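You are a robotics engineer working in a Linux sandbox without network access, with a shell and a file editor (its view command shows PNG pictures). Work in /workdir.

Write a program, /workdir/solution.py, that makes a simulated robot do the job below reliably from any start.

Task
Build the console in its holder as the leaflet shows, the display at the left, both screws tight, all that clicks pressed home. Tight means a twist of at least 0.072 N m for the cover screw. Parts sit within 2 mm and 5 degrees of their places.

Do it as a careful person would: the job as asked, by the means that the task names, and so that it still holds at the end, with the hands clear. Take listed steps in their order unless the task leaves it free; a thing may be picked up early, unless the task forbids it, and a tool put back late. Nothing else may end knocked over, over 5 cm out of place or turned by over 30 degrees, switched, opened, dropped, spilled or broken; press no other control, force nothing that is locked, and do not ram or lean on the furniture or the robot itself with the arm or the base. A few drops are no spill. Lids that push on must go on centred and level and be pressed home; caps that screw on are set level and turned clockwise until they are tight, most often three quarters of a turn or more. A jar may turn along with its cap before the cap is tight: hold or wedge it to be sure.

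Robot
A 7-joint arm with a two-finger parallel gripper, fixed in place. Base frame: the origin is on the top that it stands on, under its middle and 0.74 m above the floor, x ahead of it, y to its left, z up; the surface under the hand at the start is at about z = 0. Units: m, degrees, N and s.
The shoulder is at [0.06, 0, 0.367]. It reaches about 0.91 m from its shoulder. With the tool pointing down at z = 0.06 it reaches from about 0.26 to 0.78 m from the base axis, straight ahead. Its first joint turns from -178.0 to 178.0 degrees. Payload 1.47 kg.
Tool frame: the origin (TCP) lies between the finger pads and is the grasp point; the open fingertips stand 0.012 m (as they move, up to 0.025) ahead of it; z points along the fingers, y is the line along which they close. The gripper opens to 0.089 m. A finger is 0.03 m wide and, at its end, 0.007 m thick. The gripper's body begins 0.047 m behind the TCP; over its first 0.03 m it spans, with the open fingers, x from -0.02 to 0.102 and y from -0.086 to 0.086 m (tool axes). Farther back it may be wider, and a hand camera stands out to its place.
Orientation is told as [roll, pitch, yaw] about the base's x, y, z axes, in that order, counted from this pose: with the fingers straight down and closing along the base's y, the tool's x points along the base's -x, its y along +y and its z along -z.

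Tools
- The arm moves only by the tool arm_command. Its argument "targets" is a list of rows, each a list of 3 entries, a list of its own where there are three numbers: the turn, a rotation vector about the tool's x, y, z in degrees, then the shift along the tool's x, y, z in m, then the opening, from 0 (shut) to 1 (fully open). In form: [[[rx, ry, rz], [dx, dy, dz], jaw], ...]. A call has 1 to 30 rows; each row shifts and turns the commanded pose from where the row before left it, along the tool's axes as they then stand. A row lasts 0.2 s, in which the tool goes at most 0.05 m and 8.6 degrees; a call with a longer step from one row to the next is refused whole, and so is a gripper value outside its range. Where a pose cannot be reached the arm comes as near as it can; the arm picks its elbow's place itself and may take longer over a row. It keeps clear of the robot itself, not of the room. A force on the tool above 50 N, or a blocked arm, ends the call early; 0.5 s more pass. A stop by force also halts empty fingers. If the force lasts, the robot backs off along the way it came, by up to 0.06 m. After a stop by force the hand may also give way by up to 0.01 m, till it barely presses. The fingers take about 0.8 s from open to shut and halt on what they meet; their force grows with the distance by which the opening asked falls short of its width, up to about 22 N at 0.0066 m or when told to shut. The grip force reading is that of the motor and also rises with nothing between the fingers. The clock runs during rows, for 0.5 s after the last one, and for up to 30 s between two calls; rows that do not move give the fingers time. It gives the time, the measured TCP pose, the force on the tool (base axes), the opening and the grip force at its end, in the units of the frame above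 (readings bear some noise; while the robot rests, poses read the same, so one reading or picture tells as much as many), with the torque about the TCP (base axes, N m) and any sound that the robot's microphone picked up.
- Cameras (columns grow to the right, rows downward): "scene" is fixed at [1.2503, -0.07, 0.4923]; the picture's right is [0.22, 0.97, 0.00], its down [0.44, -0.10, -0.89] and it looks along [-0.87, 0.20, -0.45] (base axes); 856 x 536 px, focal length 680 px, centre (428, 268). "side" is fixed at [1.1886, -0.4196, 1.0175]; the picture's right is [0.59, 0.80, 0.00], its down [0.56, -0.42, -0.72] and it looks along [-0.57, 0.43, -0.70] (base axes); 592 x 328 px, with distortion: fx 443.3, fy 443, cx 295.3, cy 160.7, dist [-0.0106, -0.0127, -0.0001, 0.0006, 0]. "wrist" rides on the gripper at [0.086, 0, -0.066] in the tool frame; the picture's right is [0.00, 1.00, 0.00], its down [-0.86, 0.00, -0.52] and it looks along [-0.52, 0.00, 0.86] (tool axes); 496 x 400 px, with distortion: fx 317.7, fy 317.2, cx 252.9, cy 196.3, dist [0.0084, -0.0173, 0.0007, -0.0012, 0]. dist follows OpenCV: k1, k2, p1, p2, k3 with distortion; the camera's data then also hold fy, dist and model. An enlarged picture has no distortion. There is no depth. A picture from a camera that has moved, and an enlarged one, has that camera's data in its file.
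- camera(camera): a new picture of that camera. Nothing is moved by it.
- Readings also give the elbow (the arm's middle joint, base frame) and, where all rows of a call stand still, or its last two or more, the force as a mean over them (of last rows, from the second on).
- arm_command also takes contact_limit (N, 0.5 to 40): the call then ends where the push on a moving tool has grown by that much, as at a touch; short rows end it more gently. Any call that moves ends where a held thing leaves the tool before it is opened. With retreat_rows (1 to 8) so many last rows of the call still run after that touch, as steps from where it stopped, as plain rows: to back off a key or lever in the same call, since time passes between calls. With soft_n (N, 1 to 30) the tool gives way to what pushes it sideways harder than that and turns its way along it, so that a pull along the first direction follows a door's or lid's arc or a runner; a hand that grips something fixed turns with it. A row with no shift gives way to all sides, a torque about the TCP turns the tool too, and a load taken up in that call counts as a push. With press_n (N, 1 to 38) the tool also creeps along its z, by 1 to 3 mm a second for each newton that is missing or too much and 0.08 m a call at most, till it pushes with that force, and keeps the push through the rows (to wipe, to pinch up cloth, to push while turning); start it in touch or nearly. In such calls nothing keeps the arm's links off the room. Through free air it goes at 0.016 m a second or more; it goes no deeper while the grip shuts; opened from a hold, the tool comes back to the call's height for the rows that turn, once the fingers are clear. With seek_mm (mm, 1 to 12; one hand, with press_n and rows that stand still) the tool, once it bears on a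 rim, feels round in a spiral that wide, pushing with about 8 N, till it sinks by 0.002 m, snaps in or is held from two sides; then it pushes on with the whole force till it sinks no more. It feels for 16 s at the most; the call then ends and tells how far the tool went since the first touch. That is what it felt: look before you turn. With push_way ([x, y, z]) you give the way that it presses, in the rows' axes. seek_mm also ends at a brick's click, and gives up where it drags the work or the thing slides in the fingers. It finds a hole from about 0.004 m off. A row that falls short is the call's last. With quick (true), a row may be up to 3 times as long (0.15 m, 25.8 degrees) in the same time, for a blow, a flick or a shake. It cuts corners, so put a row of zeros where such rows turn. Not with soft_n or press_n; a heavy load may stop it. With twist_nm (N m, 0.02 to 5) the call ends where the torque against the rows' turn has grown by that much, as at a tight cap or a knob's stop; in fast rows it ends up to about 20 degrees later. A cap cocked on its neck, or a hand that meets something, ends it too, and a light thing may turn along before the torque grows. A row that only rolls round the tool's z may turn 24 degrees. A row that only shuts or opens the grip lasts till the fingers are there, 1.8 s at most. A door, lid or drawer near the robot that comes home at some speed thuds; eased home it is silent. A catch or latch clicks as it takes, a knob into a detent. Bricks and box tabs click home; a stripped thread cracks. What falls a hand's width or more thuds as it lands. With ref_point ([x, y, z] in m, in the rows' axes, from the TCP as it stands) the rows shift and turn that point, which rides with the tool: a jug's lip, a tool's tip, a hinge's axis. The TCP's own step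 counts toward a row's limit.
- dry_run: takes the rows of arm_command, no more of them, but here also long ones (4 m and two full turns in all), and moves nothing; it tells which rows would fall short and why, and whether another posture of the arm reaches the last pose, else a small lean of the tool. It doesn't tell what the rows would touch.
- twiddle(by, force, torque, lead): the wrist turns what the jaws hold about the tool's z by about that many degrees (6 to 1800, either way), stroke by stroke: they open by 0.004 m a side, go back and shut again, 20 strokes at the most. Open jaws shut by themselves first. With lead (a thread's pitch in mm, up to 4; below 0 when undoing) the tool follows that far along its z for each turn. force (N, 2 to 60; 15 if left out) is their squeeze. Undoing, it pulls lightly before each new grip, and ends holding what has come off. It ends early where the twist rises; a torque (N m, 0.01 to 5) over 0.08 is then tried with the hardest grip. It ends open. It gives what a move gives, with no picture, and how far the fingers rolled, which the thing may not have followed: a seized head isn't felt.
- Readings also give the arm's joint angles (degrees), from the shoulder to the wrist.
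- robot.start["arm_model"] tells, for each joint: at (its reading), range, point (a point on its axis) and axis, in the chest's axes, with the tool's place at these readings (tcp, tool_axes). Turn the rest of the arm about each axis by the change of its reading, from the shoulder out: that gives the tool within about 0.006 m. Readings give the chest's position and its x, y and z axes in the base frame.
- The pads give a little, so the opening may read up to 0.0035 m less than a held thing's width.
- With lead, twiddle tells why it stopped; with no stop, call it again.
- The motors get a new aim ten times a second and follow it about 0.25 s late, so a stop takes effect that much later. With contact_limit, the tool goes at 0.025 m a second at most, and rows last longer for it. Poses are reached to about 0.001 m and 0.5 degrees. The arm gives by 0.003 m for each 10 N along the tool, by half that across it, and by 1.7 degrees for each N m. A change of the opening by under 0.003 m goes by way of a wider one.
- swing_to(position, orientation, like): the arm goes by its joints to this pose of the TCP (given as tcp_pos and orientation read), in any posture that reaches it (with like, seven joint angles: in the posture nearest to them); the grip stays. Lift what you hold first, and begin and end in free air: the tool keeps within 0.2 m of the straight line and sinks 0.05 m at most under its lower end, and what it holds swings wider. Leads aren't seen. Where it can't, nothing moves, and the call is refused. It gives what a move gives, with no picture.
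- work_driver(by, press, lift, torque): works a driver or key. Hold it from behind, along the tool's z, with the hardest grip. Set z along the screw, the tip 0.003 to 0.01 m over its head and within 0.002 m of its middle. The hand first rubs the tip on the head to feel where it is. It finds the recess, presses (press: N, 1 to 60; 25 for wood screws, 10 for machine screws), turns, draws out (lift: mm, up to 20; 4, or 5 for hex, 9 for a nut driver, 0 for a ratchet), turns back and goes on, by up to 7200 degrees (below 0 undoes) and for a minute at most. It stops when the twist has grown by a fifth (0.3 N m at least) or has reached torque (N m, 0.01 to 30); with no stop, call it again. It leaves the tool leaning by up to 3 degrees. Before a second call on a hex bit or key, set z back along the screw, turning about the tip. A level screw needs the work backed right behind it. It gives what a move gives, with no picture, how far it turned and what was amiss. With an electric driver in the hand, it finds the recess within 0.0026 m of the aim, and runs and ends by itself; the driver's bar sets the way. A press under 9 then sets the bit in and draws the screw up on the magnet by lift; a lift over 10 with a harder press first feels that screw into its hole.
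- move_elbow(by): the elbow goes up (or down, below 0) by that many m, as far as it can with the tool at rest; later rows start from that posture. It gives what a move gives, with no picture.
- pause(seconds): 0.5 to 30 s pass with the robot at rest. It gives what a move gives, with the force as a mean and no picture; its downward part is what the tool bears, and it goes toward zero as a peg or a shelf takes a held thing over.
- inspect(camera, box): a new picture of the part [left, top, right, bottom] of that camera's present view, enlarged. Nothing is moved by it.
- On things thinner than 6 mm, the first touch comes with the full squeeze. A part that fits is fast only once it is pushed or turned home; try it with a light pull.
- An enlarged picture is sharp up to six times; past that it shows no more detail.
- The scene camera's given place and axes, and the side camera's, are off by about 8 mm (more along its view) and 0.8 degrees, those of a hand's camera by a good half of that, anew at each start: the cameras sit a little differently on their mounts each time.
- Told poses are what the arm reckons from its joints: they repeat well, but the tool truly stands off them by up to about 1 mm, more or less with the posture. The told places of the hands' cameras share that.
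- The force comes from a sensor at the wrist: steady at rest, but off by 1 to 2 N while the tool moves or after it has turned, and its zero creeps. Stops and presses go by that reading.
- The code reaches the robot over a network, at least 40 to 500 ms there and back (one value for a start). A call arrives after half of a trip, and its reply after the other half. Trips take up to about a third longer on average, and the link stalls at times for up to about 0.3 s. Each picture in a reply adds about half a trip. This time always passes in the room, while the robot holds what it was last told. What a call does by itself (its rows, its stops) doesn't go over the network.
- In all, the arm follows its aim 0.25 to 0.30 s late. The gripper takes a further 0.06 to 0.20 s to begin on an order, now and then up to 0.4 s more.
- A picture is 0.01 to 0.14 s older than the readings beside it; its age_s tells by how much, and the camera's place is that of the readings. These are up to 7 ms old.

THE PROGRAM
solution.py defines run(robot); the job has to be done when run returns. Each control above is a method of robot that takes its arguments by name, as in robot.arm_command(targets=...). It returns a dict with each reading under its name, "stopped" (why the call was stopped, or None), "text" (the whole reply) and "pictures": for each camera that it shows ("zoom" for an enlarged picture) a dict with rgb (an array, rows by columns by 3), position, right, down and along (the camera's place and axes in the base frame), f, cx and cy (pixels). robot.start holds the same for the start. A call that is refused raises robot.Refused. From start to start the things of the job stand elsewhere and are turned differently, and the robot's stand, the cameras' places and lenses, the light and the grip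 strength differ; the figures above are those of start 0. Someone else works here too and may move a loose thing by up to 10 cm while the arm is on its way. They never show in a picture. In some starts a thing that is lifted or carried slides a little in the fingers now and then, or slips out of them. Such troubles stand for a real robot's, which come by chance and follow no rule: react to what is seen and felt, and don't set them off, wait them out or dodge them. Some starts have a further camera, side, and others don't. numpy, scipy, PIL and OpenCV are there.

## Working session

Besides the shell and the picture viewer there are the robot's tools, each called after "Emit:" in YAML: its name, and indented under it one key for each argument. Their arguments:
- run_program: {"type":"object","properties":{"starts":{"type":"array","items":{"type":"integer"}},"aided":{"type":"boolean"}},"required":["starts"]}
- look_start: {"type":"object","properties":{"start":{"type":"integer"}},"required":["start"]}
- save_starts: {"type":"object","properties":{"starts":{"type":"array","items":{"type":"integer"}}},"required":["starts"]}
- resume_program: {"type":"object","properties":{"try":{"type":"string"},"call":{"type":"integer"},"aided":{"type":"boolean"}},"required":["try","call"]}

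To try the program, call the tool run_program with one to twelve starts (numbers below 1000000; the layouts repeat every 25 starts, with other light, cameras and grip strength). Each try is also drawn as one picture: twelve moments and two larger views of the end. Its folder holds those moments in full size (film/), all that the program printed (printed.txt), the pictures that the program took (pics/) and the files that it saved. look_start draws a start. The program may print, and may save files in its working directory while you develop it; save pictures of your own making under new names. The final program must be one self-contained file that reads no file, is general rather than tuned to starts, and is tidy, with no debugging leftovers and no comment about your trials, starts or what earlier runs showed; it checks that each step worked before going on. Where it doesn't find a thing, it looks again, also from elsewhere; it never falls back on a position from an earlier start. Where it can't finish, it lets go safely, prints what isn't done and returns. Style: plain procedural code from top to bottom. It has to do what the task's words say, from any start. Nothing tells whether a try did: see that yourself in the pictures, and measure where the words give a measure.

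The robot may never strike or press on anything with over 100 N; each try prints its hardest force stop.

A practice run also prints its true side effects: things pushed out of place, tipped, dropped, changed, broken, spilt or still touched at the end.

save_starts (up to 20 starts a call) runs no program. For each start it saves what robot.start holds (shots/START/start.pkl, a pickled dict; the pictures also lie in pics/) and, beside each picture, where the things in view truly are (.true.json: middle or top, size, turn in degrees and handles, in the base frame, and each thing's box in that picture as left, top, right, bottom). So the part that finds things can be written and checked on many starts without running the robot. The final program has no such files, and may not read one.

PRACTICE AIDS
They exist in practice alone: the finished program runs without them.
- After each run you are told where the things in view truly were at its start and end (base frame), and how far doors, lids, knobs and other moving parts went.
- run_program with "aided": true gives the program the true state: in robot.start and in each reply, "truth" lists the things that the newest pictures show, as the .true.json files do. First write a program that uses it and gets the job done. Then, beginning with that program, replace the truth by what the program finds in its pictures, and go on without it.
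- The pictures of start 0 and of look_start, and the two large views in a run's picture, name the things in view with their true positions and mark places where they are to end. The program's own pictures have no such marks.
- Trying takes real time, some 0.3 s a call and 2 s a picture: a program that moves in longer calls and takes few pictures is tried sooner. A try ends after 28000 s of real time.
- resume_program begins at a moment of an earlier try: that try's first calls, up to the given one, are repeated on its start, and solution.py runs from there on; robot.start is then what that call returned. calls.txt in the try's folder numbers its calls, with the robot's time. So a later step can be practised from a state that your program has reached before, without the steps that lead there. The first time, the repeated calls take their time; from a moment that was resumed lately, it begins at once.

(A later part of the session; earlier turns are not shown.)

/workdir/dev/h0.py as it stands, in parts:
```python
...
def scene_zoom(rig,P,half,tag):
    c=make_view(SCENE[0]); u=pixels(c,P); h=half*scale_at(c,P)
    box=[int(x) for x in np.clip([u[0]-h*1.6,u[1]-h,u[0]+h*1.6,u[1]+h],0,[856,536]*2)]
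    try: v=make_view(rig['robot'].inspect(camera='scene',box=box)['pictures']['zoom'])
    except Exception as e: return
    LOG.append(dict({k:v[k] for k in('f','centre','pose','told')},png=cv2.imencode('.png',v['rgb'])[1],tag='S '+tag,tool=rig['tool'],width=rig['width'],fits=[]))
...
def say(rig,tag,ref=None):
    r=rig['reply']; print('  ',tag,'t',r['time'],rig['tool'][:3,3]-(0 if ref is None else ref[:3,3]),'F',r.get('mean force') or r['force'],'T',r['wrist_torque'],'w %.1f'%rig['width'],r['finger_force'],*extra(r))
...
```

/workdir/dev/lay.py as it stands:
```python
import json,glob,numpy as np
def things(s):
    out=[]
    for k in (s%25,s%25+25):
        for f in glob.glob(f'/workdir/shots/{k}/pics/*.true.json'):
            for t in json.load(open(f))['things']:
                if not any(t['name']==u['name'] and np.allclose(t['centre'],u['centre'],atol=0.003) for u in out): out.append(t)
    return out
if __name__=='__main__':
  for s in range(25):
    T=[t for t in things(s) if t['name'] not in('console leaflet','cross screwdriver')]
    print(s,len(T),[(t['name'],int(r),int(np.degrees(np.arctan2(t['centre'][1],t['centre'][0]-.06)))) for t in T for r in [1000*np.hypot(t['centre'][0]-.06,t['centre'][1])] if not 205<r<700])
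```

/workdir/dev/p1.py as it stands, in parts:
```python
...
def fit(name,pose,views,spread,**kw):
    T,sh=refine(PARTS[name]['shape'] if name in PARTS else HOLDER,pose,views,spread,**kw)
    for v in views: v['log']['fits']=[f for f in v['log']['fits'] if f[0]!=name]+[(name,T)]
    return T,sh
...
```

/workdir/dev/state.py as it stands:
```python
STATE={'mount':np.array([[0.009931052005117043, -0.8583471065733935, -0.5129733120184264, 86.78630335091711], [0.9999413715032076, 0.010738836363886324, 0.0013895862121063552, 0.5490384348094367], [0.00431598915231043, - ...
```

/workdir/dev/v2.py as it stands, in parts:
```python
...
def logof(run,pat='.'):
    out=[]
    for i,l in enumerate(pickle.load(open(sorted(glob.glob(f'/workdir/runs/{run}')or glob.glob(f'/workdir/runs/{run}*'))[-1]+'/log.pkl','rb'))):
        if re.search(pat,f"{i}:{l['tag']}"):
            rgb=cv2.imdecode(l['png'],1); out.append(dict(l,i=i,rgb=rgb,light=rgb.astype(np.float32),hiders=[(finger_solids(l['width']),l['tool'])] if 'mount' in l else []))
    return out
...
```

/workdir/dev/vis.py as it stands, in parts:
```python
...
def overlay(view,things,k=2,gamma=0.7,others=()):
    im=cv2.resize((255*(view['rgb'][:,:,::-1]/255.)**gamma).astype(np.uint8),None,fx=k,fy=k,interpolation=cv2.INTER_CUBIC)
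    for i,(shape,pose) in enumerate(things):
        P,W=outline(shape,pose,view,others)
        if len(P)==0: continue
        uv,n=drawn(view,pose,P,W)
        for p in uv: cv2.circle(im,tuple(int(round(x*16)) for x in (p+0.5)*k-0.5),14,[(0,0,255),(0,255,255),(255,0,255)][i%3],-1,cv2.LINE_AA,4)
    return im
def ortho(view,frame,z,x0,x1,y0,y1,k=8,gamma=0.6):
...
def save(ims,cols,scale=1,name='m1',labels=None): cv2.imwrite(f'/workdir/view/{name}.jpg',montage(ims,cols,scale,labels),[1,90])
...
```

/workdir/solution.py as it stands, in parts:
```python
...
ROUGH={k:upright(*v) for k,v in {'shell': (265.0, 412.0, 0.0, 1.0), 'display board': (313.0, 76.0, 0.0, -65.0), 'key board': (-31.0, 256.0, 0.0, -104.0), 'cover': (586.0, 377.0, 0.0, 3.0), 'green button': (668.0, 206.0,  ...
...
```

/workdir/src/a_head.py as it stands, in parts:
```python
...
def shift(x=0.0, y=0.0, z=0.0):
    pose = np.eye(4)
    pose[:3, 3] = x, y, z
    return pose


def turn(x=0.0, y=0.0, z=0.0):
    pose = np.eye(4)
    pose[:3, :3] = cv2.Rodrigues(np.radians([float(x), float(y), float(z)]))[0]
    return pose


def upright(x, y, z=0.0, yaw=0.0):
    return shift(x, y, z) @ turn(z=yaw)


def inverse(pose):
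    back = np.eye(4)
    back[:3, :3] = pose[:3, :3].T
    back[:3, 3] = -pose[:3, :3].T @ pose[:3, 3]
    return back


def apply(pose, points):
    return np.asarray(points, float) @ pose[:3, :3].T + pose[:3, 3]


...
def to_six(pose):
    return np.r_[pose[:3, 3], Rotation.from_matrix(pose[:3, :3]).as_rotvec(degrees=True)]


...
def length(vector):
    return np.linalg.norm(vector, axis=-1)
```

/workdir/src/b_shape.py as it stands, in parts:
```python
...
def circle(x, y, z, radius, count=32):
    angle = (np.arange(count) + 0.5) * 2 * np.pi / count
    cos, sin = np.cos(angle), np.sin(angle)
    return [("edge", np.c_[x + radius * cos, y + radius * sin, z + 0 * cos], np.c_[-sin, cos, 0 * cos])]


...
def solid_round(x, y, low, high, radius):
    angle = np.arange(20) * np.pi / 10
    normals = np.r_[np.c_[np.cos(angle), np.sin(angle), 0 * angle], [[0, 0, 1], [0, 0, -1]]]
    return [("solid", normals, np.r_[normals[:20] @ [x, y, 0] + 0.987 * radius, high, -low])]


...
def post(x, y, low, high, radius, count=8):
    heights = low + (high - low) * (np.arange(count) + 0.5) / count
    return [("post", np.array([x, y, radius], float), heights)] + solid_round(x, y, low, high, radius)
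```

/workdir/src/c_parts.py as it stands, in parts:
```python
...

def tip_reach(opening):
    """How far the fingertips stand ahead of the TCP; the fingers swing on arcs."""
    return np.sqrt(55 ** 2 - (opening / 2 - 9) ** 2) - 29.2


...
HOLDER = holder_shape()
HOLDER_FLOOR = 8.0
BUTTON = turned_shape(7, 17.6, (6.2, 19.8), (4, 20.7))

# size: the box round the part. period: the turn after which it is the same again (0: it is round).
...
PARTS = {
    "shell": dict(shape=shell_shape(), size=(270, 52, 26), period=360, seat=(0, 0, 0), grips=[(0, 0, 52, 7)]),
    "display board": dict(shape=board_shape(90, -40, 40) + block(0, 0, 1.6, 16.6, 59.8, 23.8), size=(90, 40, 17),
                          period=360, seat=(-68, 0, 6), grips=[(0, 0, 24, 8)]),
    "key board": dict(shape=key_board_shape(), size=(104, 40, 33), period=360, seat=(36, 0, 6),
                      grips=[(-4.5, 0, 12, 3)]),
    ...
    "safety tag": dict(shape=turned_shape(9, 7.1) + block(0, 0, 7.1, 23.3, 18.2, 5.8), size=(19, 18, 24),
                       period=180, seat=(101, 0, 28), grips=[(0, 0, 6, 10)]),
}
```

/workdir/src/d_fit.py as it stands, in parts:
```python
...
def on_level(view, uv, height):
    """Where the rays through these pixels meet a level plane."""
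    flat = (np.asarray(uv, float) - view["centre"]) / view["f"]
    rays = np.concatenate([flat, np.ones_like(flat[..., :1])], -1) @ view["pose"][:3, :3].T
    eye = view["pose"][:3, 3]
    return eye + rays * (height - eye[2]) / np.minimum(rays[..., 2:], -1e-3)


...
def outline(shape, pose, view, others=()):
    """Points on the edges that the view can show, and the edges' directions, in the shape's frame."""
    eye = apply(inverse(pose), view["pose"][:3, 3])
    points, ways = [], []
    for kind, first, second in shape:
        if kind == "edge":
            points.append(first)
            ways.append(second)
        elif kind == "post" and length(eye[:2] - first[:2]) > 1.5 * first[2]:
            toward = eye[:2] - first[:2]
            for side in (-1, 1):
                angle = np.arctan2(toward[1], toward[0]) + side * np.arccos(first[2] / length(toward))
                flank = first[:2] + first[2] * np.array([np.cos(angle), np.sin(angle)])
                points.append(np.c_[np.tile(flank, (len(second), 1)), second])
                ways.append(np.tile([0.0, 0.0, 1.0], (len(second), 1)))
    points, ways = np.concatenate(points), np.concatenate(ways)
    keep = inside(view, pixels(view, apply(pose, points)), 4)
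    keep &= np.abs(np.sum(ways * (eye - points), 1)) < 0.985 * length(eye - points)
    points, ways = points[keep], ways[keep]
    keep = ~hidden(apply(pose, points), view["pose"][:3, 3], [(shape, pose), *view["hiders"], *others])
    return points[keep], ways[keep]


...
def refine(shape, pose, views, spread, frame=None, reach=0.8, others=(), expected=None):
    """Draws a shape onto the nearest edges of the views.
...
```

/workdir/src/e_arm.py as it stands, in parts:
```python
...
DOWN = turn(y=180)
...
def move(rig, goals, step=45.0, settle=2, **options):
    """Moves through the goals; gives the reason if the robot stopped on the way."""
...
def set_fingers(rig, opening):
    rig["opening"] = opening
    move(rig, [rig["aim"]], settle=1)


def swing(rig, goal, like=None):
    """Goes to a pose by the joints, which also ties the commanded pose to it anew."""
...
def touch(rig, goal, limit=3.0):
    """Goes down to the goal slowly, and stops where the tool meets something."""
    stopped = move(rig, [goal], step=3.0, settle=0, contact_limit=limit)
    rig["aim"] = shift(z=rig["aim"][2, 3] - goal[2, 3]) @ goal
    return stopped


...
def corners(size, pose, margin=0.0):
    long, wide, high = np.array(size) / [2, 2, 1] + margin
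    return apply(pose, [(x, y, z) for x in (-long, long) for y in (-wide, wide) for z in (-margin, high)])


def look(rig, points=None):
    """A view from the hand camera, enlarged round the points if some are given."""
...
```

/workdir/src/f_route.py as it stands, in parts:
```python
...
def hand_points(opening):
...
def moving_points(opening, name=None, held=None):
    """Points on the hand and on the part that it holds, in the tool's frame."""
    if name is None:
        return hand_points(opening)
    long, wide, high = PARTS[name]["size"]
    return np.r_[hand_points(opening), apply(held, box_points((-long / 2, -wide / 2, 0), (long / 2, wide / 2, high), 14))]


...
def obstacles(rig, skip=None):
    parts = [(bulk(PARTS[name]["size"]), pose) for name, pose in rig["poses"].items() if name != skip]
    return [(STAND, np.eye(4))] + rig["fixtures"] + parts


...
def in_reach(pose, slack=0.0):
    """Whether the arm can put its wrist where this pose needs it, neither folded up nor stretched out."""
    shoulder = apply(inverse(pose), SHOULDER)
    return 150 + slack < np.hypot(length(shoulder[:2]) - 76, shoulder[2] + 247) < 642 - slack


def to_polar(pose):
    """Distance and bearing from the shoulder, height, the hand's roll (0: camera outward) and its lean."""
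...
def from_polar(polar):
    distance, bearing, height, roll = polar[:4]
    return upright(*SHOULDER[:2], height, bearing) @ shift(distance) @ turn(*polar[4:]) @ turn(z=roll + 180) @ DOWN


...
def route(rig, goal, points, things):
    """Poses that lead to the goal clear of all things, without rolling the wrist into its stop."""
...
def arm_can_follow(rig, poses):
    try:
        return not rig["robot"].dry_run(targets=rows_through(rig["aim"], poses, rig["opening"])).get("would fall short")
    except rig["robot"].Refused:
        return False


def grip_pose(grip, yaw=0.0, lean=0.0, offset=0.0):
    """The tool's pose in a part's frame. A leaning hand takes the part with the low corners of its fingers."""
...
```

View /workdir/view/m1.jpg

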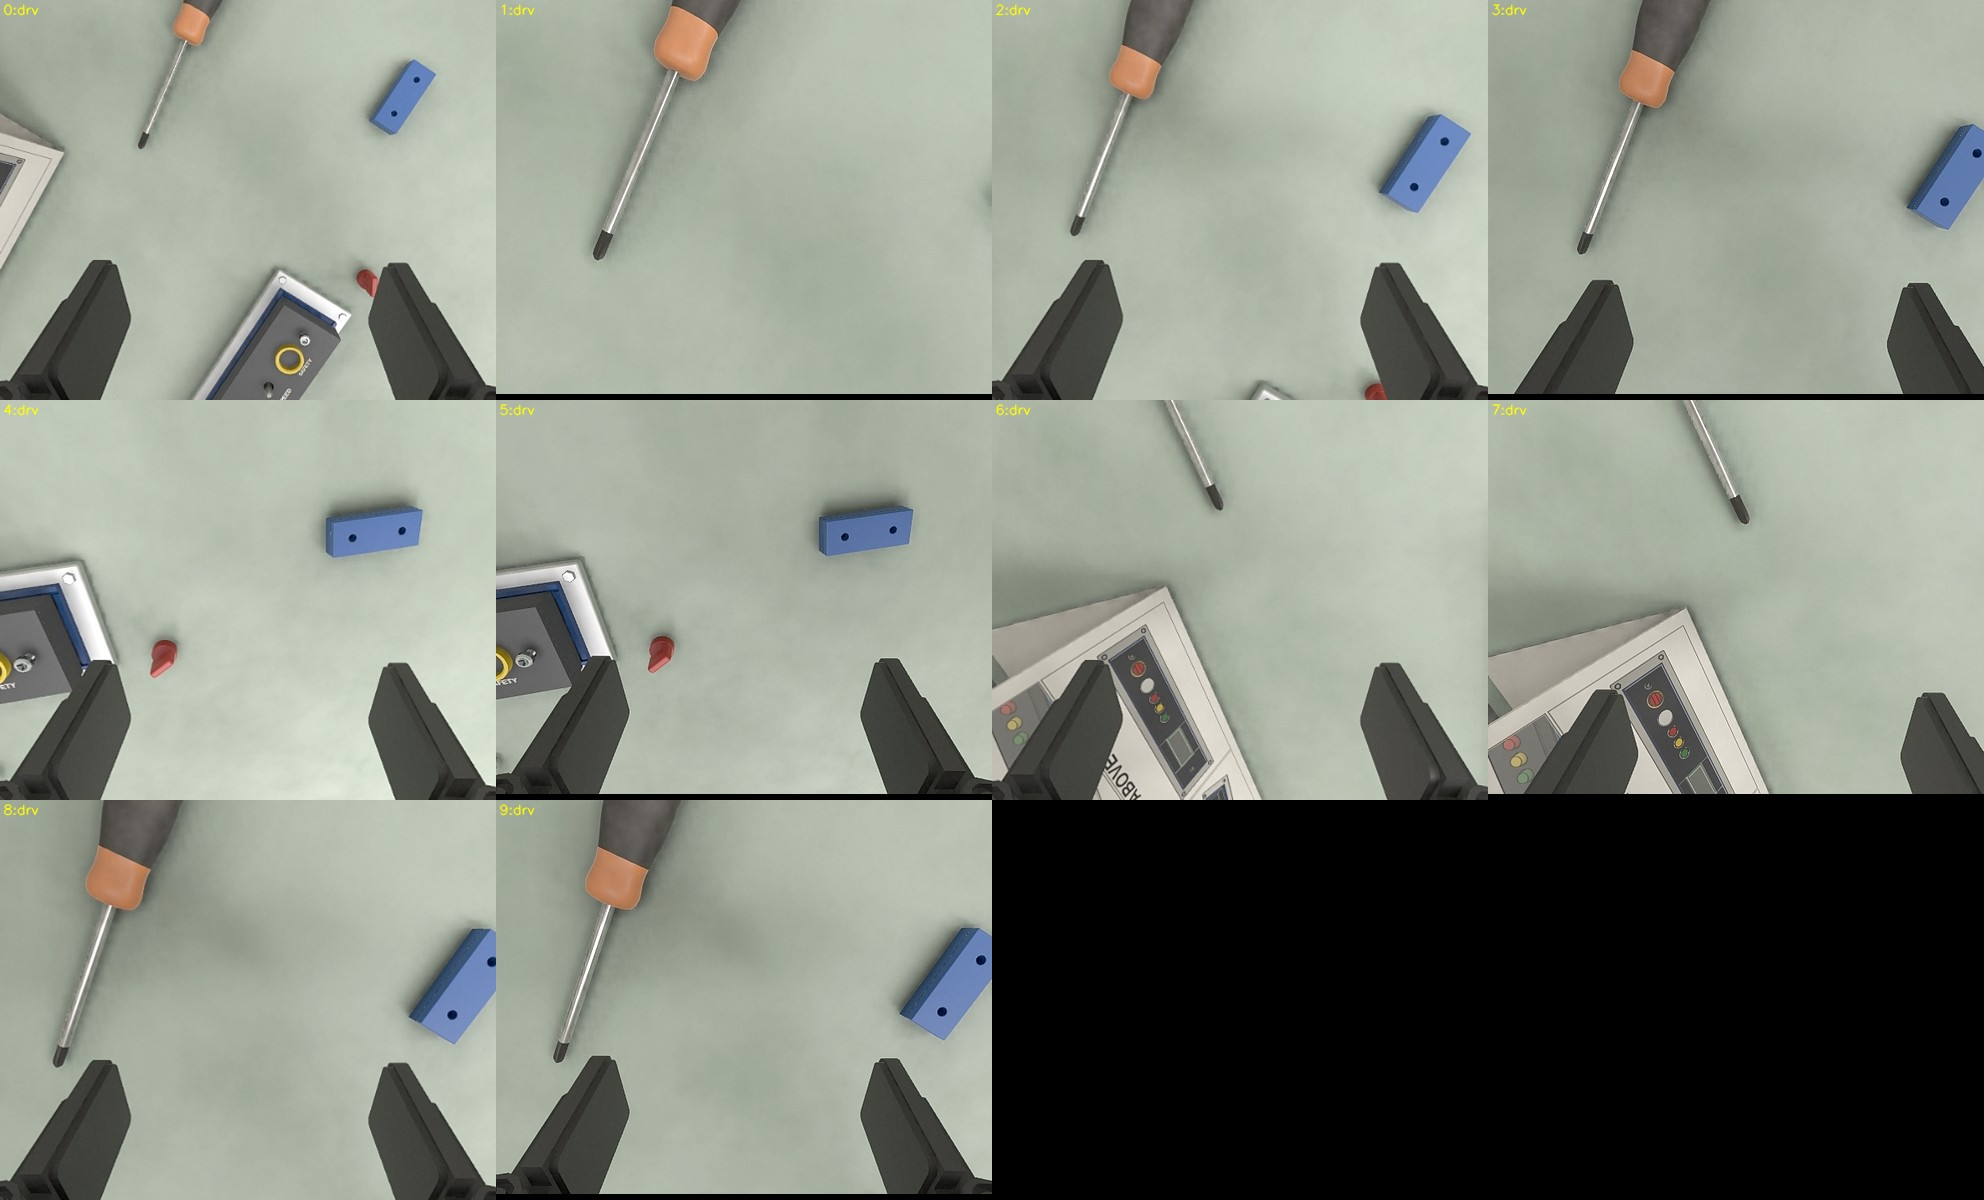

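```bash
cd /workdir && cat > dev/p2.py <<'E'

def job(rig):
    rig.update(STATE); TAG[0]='drv'
    D=upright(702,472,0,187)
    for r,b,z,roll,lean in((760,36,200,0,40),(800,36,120,0,40),(740,32,110,0,55),(815,35,80,0,50),(740,38,70,0,25)):
        G=from_polar([r,b,z,roll,0,-lean]); print(in_reach(G),G[:3,2]); swing(rig,G); move(rig,[G],settle=0); say(rig,'v',G); print(rig['reply']['joint angles'])
        look(rig,corners((204,34,31),D,8)); look(rig,corners((110,34,31),D@shift(-50),8)); look(rig,corners((30,10,20),D@shift(90),8))
E
python dev/mk.py 12 p1 state p2 >/dev/null
```

```text
(no output)
```

Emit:
resume_program:
  try: "011_start12"
  call: 284

```text
start 12: the program ran to its end; ended at 369 s after 27 calls; force stops 0; side effects: none; picture: runs/016_start12/film.png
truly, at the start (base frame, m): console shell middle [0.265, 0.412, 0.013], turned 1.0 degrees; display board middle [0.313, 0.076, 0.008], turned -65.0 degrees; key board middle [-0.031, 0.256, 0.017], turned -104.0 degrees; console cover middle [0.586, 0.377, 0.013], turned 3.0 degrees; green button middle [0.668, 0.206, 0.011], turned -65.0 degrees; yellow button middle [0.477, 0.085, 0.011], turned -32.0 degrees; red button middle [0.494, 0.173, 0.011], turned -150.0 degrees; cover screw middle [0.525, 0.137, 0.009], turned 84.0 degrees; cover screw middle [0.616, 0.148, 0.009], turned -4.0 degrees; beeper middle [0.12, 0.35, 0.008], turned 32.0 degrees; display window middle [0.199, 0.277, 0.005], turned -102.0 degrees; speed knob middle [0.442, 0.127, 0.008], turned -131.0 degrees; safety tag middle [0.61, 0.215, 0.012], turned -148.0 degrees; console leaflet middle [0.349, 0.61, 0.133], turned 1.0 degrees
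truly, at the end (base frame, m): console shell middle [0.419, 0.25, 0.021], turned 0.0 degrees; display board middle [0.351, 0.249, 0.023], turned 0.0 degrees; key board middle [0.455, 0.249, 0.032], turned 0.0 degrees; console cover middle [0.419, 0.249, 0.03], turned 0.0 degrees; green button middle [0.419, 0.249, 0.033], turned -90.0 degrees; yellow button middle [0.411, 0.085, 0.011], turned -65.0 degrees; red button middle [0.461, 0.249, 0.033], turned -165.0 degrees; cover screw middle [0.295, 0.25, 0.037], turned 75.0 degrees; cover screw middle [0.543, 0.25, 0.037], turned -15.0 degrees; display window middle [0.199, 0.277, 0.005], turned -102.0 degrees; speed knob middle [0.442, 0.127, 0.008], turned -131.0 degrees; safety tag middle [0.61, 0.215, 0.012], turned -148.0 degrees; cross screwdriver middle [0.702, 0.472, 0.015], turned -173.0 degrees; console leaflet middle [0.349, 0.61, 0.133], turned 1.0 degrees
True [ 0.52  0.38 -0.77]
   v t 356.7 [ 0.05  0.18 -0.2 ] F [0.05, -0.17, -0.16] T [0.05, 0.01, 0.02] w 88.8 0.1
[35.6, 46.4, 0.4, 89.4, -1.2, 4.0, 0.8]
True [ 0.52  0.38 -0.77]
   v t 359.5 [-0.31  0.07  0.2 ] F [0.03, -0.09, -0.11] T [0.03, 0.02, 0.01] w 88.8 0.1
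[35.7, 64.0, 0.4, 71.3, -1.3, 4.6, 0.8]
True [ 0.69  0.43 -0.57]
   v t 362.5 [-0.16  0.16 -0.1 ] F [-0.03, -0.12, -0.12] T [0.02, 0.02, 0.01] w 88.8 0.1
[32.3, 60.1, -0.7, 95.1, -1.0, -30.2, 1.2]
True [ 0.63  0.44 -0.64]
   v t 365.4 [ 0.39 -0.06  0.2 ] F [0.02, -0.15, -0.23] T [0.02, 0.02, 0.01] w 88.8 0.1
[34.9, 75.1, -0.1, 64.6, -0.8, -9.8, 0.8]
True [ 0.33  0.26 -0.91]
   v t 368.2 [0.57 0.21 0.2 ] F [-0.05, -0.02, -0.23] T [0.03, -0.01, 0.0] w 88.8 0.2
[37.7, 60.6, 0.3, 77.6, -1.3, 16.8, 1.1]
```

```bash
cd /workdir && python dev/v2.py 016 '^(0|2|3|4|5|6|7|8|10|12|14):' 4 1
```

```text
11
```

View /workdir/view/m1.jpg

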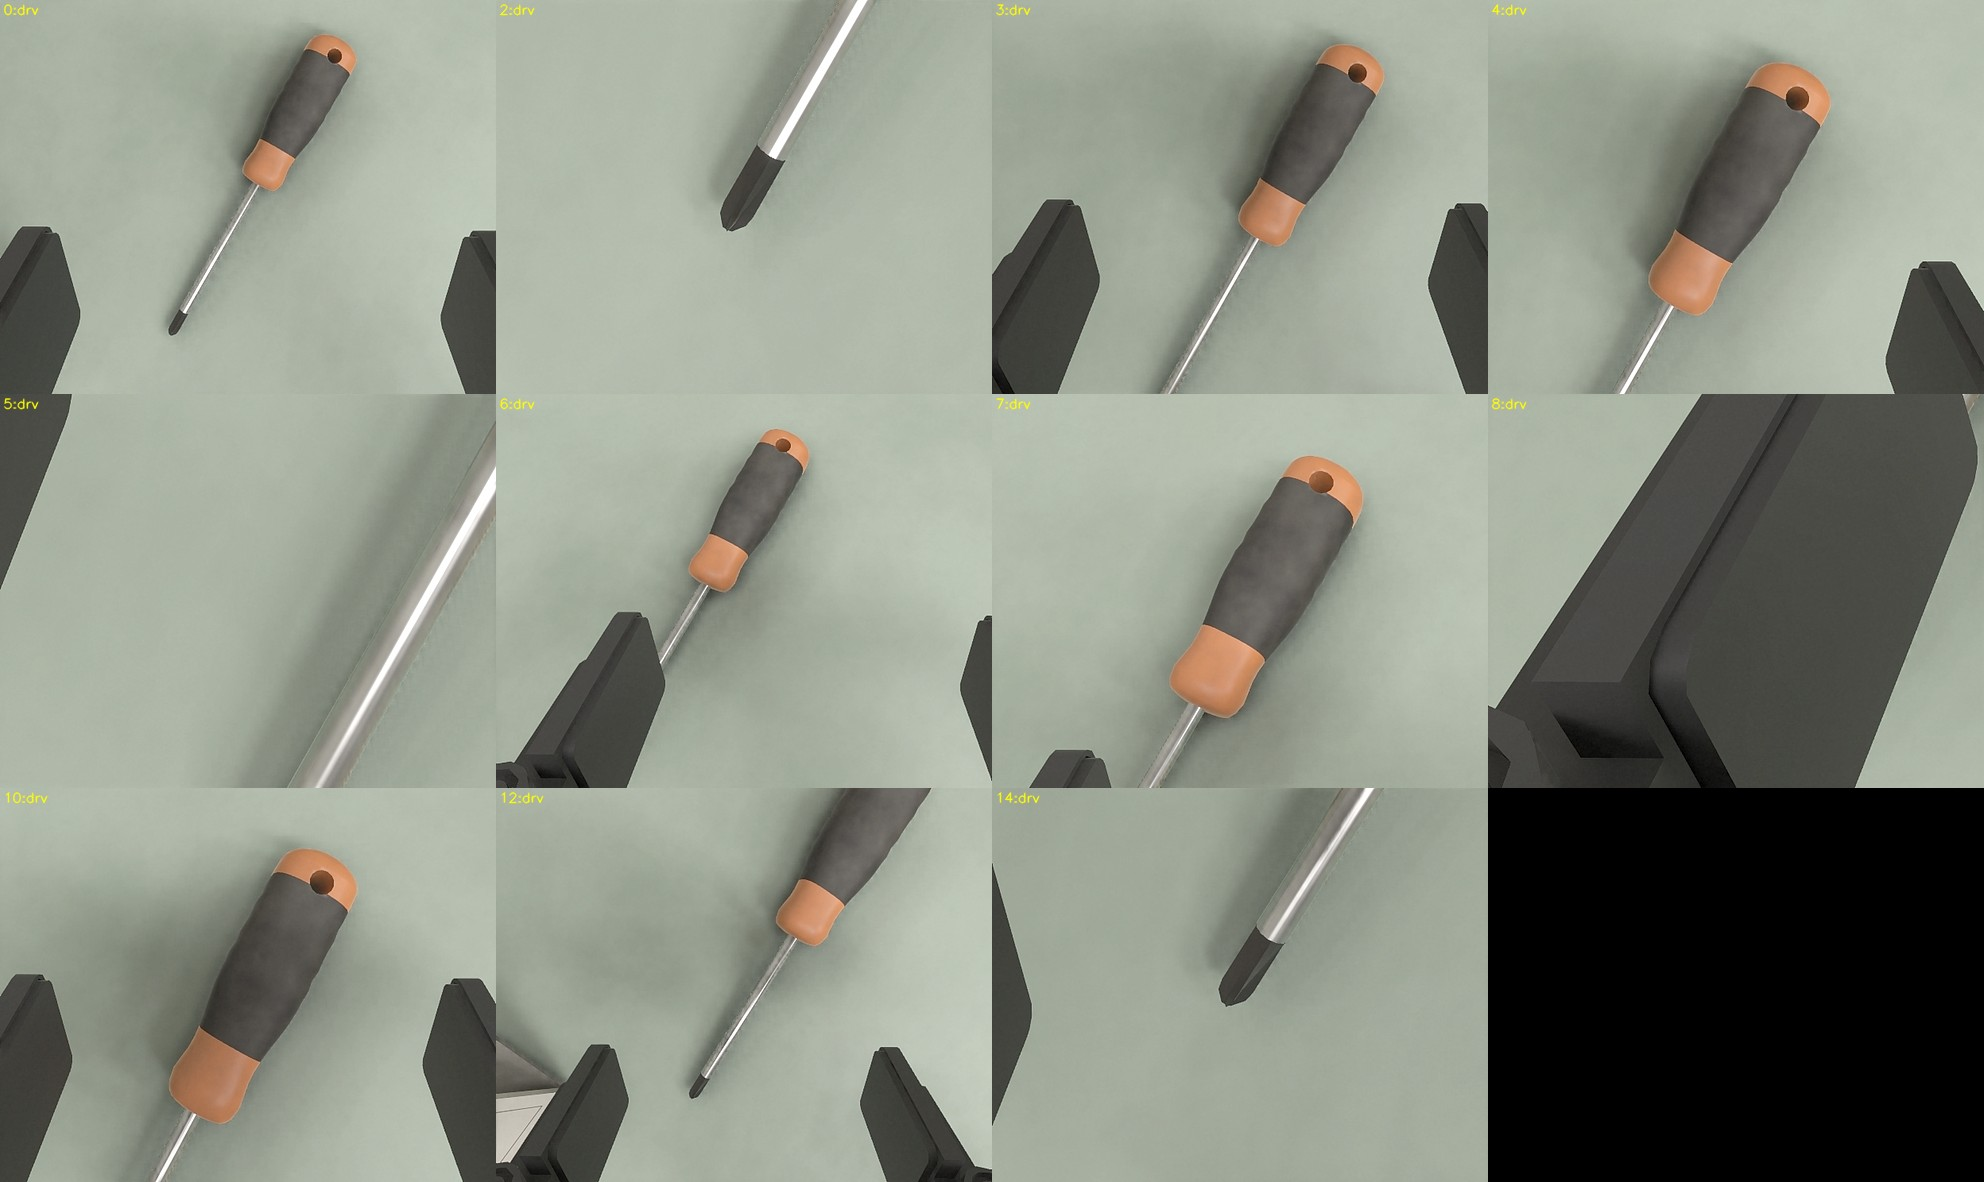

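```bash
cd /workdir && cat > dev/t12.py <<'E'
exec(open('dev/v2.py').read())
V=logof('016'); D=upright(702,472,0,187)
save([ortho(V[i],D,15,-115,115,-25,25,8,1) for i in(0,10,7,12)]+[ortho(logof('015')[7],D,15,-115,115,-10,10,8,1)],1)
E
python dev/t12.py
```

```text
(no output)
```

View /workdir/view/m1.jpg

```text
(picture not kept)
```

```bash
cd /workdir && python - <<'E'
import re
s=open('src/b_shape.py').read()
s=s.replace('''    return [("post", np.array([x, y, radius], float), heights)] + solid_round(x, y, low, high, radius)
''','''    rings = np.array([(x, y, z, radius) for z in heights], float)
    return [("post", rings, np.array([0.0, 0.0, 1.0]))] + solid_round(x, y, low, high, radius)


def placed(shape, pose):
    """The same shape, taken to a pose."""
    items = []
    for kind, first, second in shape:
        if kind == "solid":
            items.append((kind, first @ pose[:3, :3].T, second + first @ pose[:3, :3].T @ pose[:3, 3]))
        else:
            items.append((kind, np.c_[apply(pose, first[:, :3]), first[:, 3:]], second @ pose[:3, :3].T))
    return items
''')
open('src/b_shape.py','w').write(s)
s=open('src/d_fit.py').read()
a=s.index('        elif kind == "post" and'); b=s.index('    points, ways = np.concatenate(points), np.concatenate(ways)')
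s=s[:a]+'''        elif kind == "post":
            across = np.cross(second, eye - first[0, :3])
            cos = first[:, 3:] / max(length(across), 1e-6)
            for side in (-1, 1) if cos.max() < 0.66 else ():
                points.append(first[:, :3] + cos * (cos * np.cross(across, second) + side * np.sqrt(1 - cos ** 2) * across))
                ways.append(np.tile(second, (len(first), 1)))
'''+s[b:]
open('src/d_fit.py','w').write(s)
s=open('src/c_parts.py').read()
s=s.replace('''def tip_reach(''','''def driver_shape():
    """The screwdriver, standing on its tip."""
    items = post(0, 0, 4, 14.4, 2.9, 10) + post(0, 0, 14.4, 99.5, 3, 24) + circle(0, 0, 14.4, 3, 16)
    for low, high, radius in ((105, 110, 12.8), (116, 123, 11.9), (143, 160, 15.4), (160, 193, 16.1)):
        items += post(0, 0, low, high, radius, (high - low) * 2 // 3)
    items += solid_round(0, 0, 100, 201, 11) + circle(0, 0, 99.5, 3, 12)
    return items + circle(0, 0, 123.5, 12.1, 48) + circle(0, 0, 186.6, 16.1, 48)


def tip_reach(''',1)
open('src/c_parts.py','w').write(s)
E
cat > dev/t12.py <<'E'
exec(open('dev/v2.py').read())
V=logof('016')+logof('015'); D=upright(702,472,0,187); S=driver_shape()
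T=D@shift(98,0,7)@turn(y=-87)
for r in(3,2,1): T,sh=refine(S,T,V,(3,3,3,2,2,.01),reach=r); print(to_six(inverse(D)@T),sh)
save([overlay(V[i],[(S,T)],1) for i in(0,2,7,10,14,22)],3)
E
python dev/t12.py
```

```text
[ 97.25  -0.78   4.37  -0.26 -85.93  -0.25] 0.6168448
[ 97.01  -0.77   3.77  -0.27 -85.68  -0.25] 0.6469705
[ 96.83  -0.79   3.51  -0.28 -85.55  -0.27] 0.66403306
```

View /workdir/view/m1.jpg

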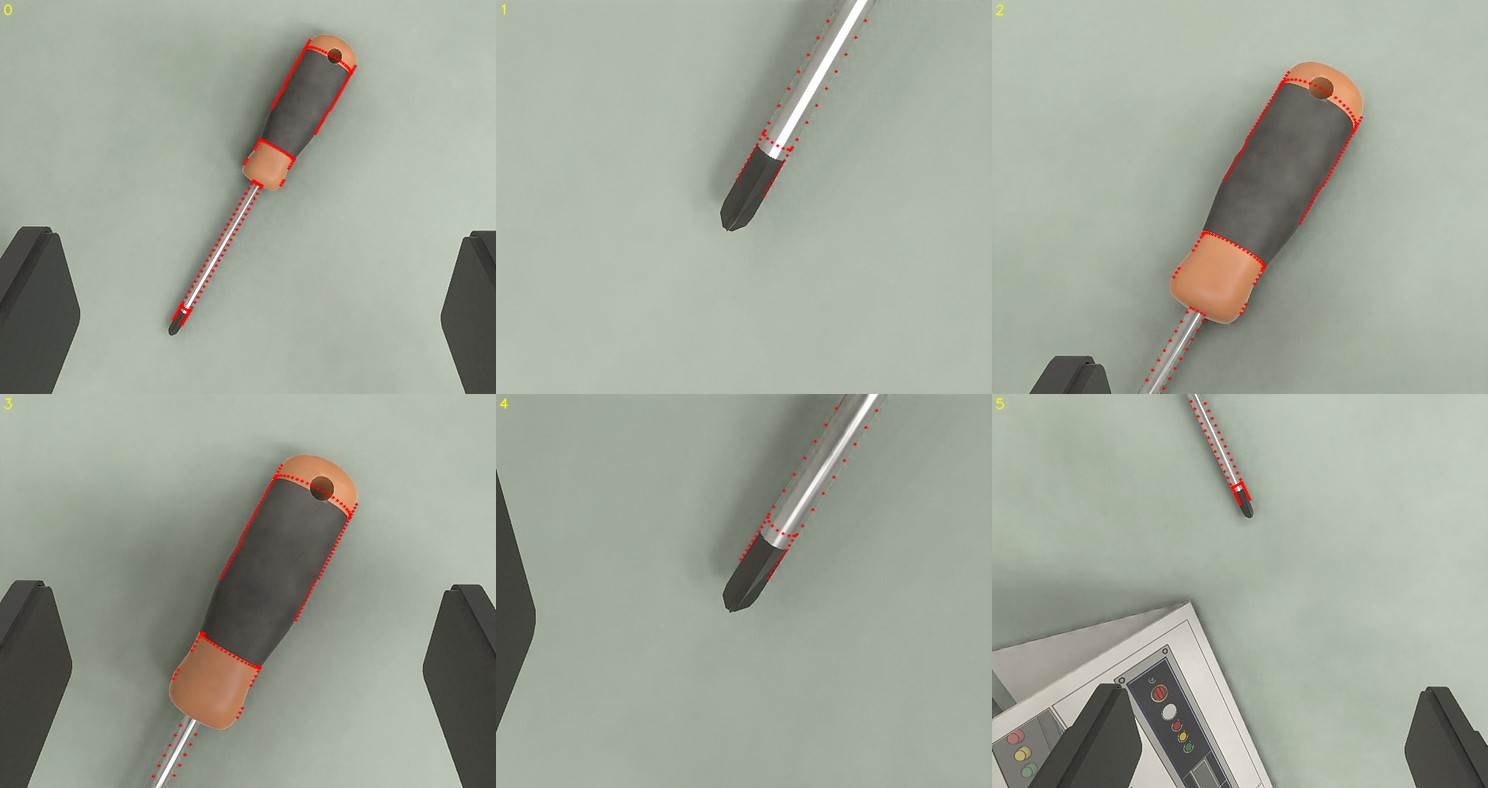

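```bash
cd /workdir && cat >> dev/t12.py <<'E'
A=np.zeros((3,3));b=np.zeros(3)
for i,uv in((2,(231,230)),(14,(233,217)),(22,(260,123))):
    e=V[i]['pose'][:3,3]; d=on_level(V[i],np.array(uv),0)-e; d/=length(d); M=np.eye(3)-np.outer(d,d); A+=M;b+=M@e
p=np.linalg.solve(A,b); print(p,apply(inverse(T),p))
S2=post(0,0,4,14.4,2.9,10)+post(0,0,14.4,60,3,20)+circle(0,0,14.4,3,24)
T2=T@shift(z=-2)
for r in(1,.6): T2,sh=refine(S2,T2,V,(3,3,3,2,2,.01),reach=r); print(to_six(inverse(T)@T2),sh)
E
python dev/t12.py
```

```text
[ 97.25  -0.78   4.37  -0.26 -85.93  -0.25] 0.6168448
[ 97.01  -0.77   3.77  -0.27 -85.68  -0.25] 0.6469705
[ 96.83  -0.79   3.51  -0.28 -85.55  -0.27] 0.66403306
[601.29 460.22   3.52] [ 0.37  0.24 -4.55]
[ 1.09  0.12 -2.72  0.27 -1.96 -0.  ] 0.8107453
[ 1.1   0.12 -2.73  0.27 -2.03 -0.  ] 0.8085129
```

```bash
cd /workdir && python - <<'E'
s=open('src/c_parts.py').read()
a=s.index('def driver_shape'); b=s.index('def tip_reach(')
s=s[:a]+'''def driver_shape():
    """The screwdriver, standing on its tip."""
    items = post(0, 0, 4, 16, 2.9, 10) + post(0, 0, 16, 103.5, 3, 24) + circle(0, 0, 16, 3, 16)
    for low, high, radius in ((109, 114, 12.8), (120, 127, 11.9), (147, 164, 15.4), (164, 197, 16.1)):
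        items += post(0, 0, low, high, radius, (high - low) * 2 // 3)
    items += solid_round(0, 0, 104, 205, 11) + circle(0, 0, 103.5, 3, 12)
    return items + circle(0, 0, 127.5, 12.1, 48) + circle(0, 0, 190.6, 16.1, 48)


'''+s[b:]
open('src/c_parts.py','w').write(s)
E
cat > dev/p2.py <<'E'

LYING=shift(101,0,4)@turn(y=-86)
PARTS['driver']=dict(shape=placed(driver_shape(),LYING),size=(206,33,32),period=360)
def go(rig,G,name=None,held=None):
    W=route(rig,G,moving_points(rig['width'],name,held),obstacles(rig,name))
    print('   route',len(W),arm_can_follow(rig,W),move(rig,W),rig['reply']['joint angles'],rig['tool'][:3,3]-G[:3,3])
def see(rig,T,tag,spread=(2,2,.01,.01,.01,2),reach=2):
    TAG[0]=tag; v=look(rig,corners((206,33,32),T,8)); T2,sh=fit('driver',T,[v],spread,reach=reach); print(tag,to_six(inverse(T)@T2),'%.2f'%sh)
    scene_zoom(rig,T[:3,3],130,tag); return T2
def job(rig):
    rig.update(STATE); rig['poses']={k:rig['built'].get(k,P) for k,P in ROUGH.items() if k in PARTS}; rig['fixtures']=[]; rig['hub']=rig['holder']
    D=upright(702,472,0,187)@shift(0,-.5)
    G=D@grip_pose((22,0,6,2),0,32); print(in_reach(G),to_polar(G))
    rig['opening']=30; go(rig,G@shift(z=-40)); D=see(rig,D,'before')
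    touch(rig,G); set_fingers(rig,0); say(rig,'shut',G); D=see(rig,D,'shut'); held=inverse(rig['tool'])@D
    move(rig,[shift(z=40)@G],step=10); say(rig,'up',G); D=see(rig,rig['tool']@held,'up')
    N=upright(560,370,0,-10); G=N@inverse(held); go(rig,shift(z=25)@G,'driver',held); see(rig,rig['tool']@held,'over'); say(rig,'over',G)
    touch(rig,G,2); say(rig,'down',G); set_fingers(rig,30); move(rig,[shift(z=50)@G]); D=see(rig,N,'set')
    G=D@shift(-70,0,17)@turn(z=180)@DOWN@turn(y=58); print(to_polar(G),apply(G,hand_points(50))[:,2].min())
    rig['opening']=50; go(rig,shift(z=50)@G); D=see(rig,D,'steep')
    G=D@shift(-70,0,17)@turn(z=180)@DOWN@turn(y=58); move(rig,[shift(z=30)@G]); touch(rig,G); say(rig,'low',G); set_fingers(rig,0); say(rig,'shut',G); D=see(rig,D,'shut'); held=inverse(rig['tool'])@D
    move(rig,[shift(z=60)@G],step=10); say(rig,'up',G); see(rig,rig['tool']@held,'up'); print(held.tolist())
E
python dev/mk.py 12 p1 state p2 >/dev/null
```

```text
(no output)
```

Emit:
resume_program:
  try: "011_start12"
  call: 284

```text
start 12: the program ran to its end; ended at 366 s after 13 calls; force stops 0; side effects: cs driver is still touched; picture: runs/017_start12/film.png
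truly, at the start (base frame, m): console shell middle [0.265, 0.412, 0.013], turned 1.0 degrees; display board middle [0.313, 0.076, 0.008], turned -65.0 degrees; key board middle [-0.031, 0.256, 0.017], turned -104.0 degrees; console cover middle [0.586, 0.377, 0.013], turned 3.0 degrees; green button middle [0.668, 0.206, 0.011], turned -65.0 degrees; yellow button middle [0.477, 0.085, 0.011], turned -32.0 degrees; red button middle [0.494, 0.173, 0.011], turned -150.0 degrees; cover screw middle [0.525, 0.137, 0.009], turned 84.0 degrees; cover screw middle [0.616, 0.148, 0.009], turned -4.0 degrees; beeper middle [0.12, 0.35, 0.008], turned 32.0 degrees; display window middle [0.199, 0.277, 0.005], turned -102.0 degrees; speed knob middle [0.442, 0.127, 0.008], turned -131.0 degrees; safety tag middle [0.61, 0.215, 0.012], turned -148.0 degrees; console leaflet middle [0.349, 0.61, 0.133], turned 1.0 degrees
truly, at the end (base frame, m): console shell middle [0.419, 0.25, 0.021], turned 0.0 degrees; display board middle [0.351, 0.249, 0.023], turned 0.0 degrees; key board middle [0.455, 0.249, 0.032], turned 0.0 degrees; console cover middle [0.419, 0.249, 0.03], turned 0.0 degrees; green button middle [0.419, 0.249, 0.033], turned -90.0 degrees; yellow button middle [0.411, 0.085, 0.011], turned -65.0 degrees; red button middle [0.461, 0.249, 0.033], turned -165.0 degrees; cover screw middle [0.295, 0.25, 0.037], turned 75.0 degrees; cover screw middle [0.543, 0.25, 0.037], turned -15.0 degrees; display window middle [0.199, 0.277, 0.005], turned -102.0 degrees; speed knob middle [0.442, 0.127, 0.008], turned -131.0 degrees; safety tag middle [0.61, 0.215, 0.012], turned -148.0 degrees; cross screwdriver middle [0.702, 0.472, 0.055], turned -173.0 degrees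; console leaflet middle [0.349, 0.61, 0.133], turned 1.0 degrees
True [774.13  37.31  30.42 -30.31 -16.15 -27.62]
   route 4 True None [52.3, 66.7, -17.9, 70.8, -12.5, 19.4, 52.7] [0.65 0.31 0.16]
before [ 0.02  0.41  0.   -0.    0.   -0.39] 0.85
   shut t 363.6 [ 0.52 -0.37 -0.22] F [-0.12, 0.23, 0.78] T [0.05, 0.0, 0.03] w 6.1 27.4
shut [ 0.21  0.05  0.   -0.    0.    0.4 ] 0.76
   up t 365.9 [ 0.72 -0.77 39.28] F [-0.02, -0.09, -0.77] T [0.02, 0.05, 0.02] w 6.1 27.1
up [-0.15  0.04 -0.   -0.   -0.    0.06] 0.84
Traceback (most recent call last):
  File "solution.py", line 800, in run
    try: job(rig)
         ~~~^^^^^
  File "solution.py", line 909, in job
    N=upright(560,370,0,-10); G=N@inverse(held); go(rig,shift(z=25)@G,'driver',held); see(rig,rig['tool']@held,'over'); say(rig,'over',G)
                                                 ~~^^^^^^^^^^^^^^^^^^^^^^^^^^^^^^^^^
  File "solution.py", line 898, in go
    print('   route',len(W),arm_can_follow(rig,W),move(rig,W),rig['reply']['joint angles'],rig['tool'][:3,3]-G[:3,3])
                     ~~~^^^
TypeError: object of type 'NoneType' has no len()
```

```bash
cd /workdir && head -12 runs/017*/printed.txt; python dev/v2.py 017 . 4 .9
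```

```text
True [774.13  37.31  30.42 -30.31 -16.15 -27.62]
   route 4 True None [52.3, 66.7, -17.9, 70.8, -12.5, 19.4, 52.7] [0.65 0.31 0.16]
before [ 0.02  0.41  0.   -0.    0.   -0.39] 0.85
   shut t 363.6 [ 0.52 -0.37 -0.22] F [-0.12, 0.23, 0.78] T [0.05, 0.0, 0.03] w 6.1 27.4
shut [ 0.21  0.05  0.   -0.    0.    0.4 ] 0.76
   up t 365.9 [ 0.72 -0.77 39.28] F [-0.02, -0.09, -0.77] T [0.02, 0.05, 0.02] w 6.1 27.1
up [-0.15  0.04 -0.   -0.   -0.    0.06] 0.84
Traceback (most recent call last):
  File "solution.py", line 800, in run
    try: job(rig)
         ~~~^^^^^
  File "solution.py", line 909, in job
6
```

View /workdir/view/m1.jpg

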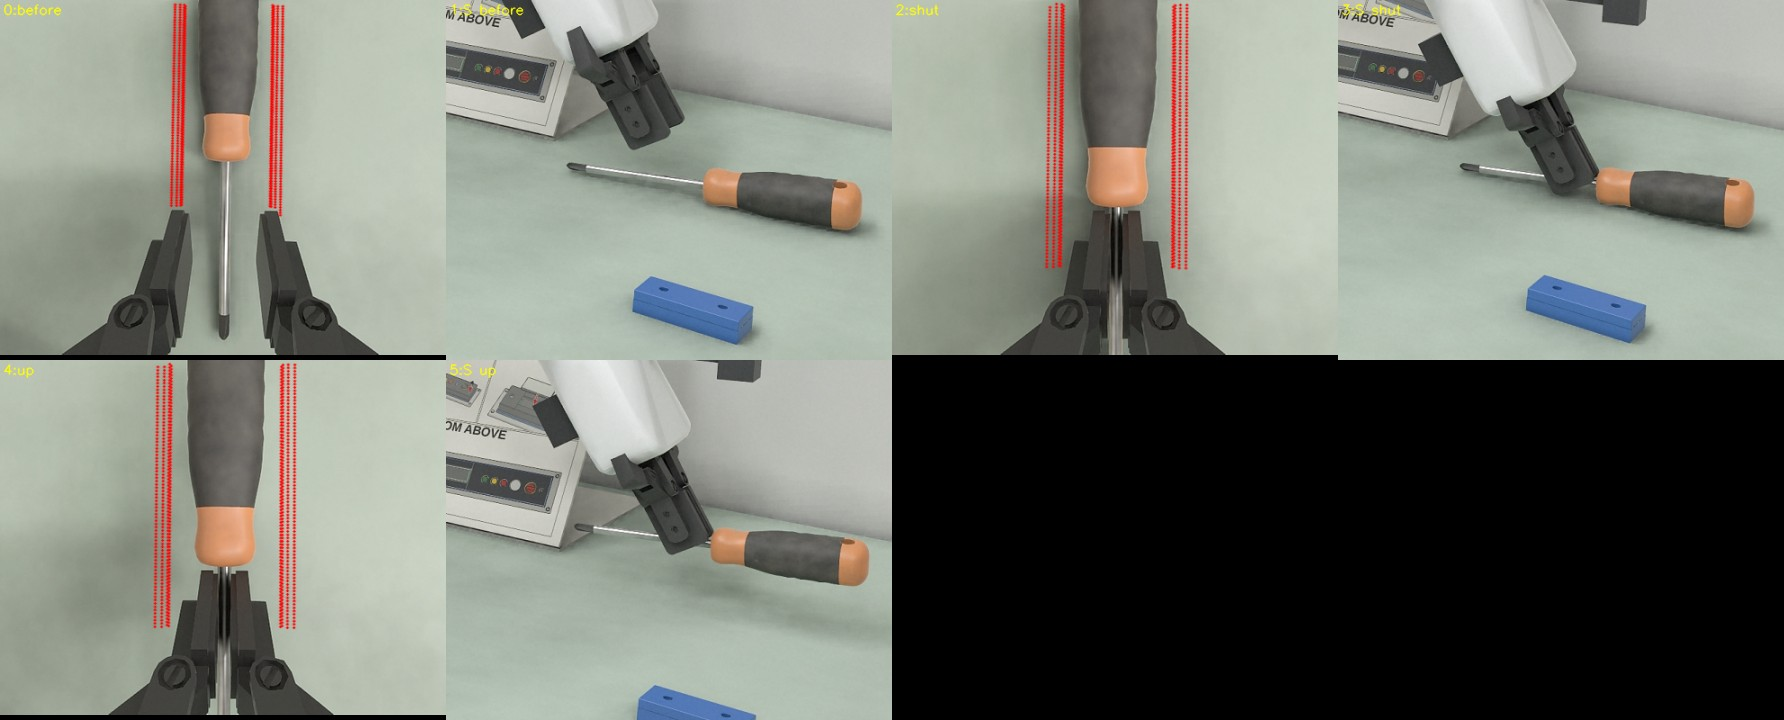

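```bash
cd /workdir && python - <<'E'
s=open('dev/p2.py').read()
s=s.replace("N=upright(560,370,0,-10)","N=upright(450,370,0,-5)").replace('''LYING=shift(101,0,4)@turn(y=-86)
PARTS['driver']=dict(shape=placed(driver_shape(),LYING),size=(206,33,32),period=360)
''','')
open('dev/p2.py','w').write(s)
s=open('src/c_parts.py').read()
s=s.replace('''grips=[(0, 0, 6, 10)]),
''','''grips=[(0, 0, 6, 10)]),
    "driver": dict(shape=placed(driver_shape(), DRIVER_TIP), size=(206, 33, 32), period=360, grips=[(22, 0, 6, 2)]),
''').replace('HOLDER_FLOOR = 8.0\n','HOLDER_FLOOR = 8.0\nDRIVER_TIP = shift(101, 0, 4) @ turn(y=-86)\n')
open('src/c_parts.py','w').write(s)
E
python dev/mk.py 12 p1 state p2 >/dev/null
```

```text
(no output)
```

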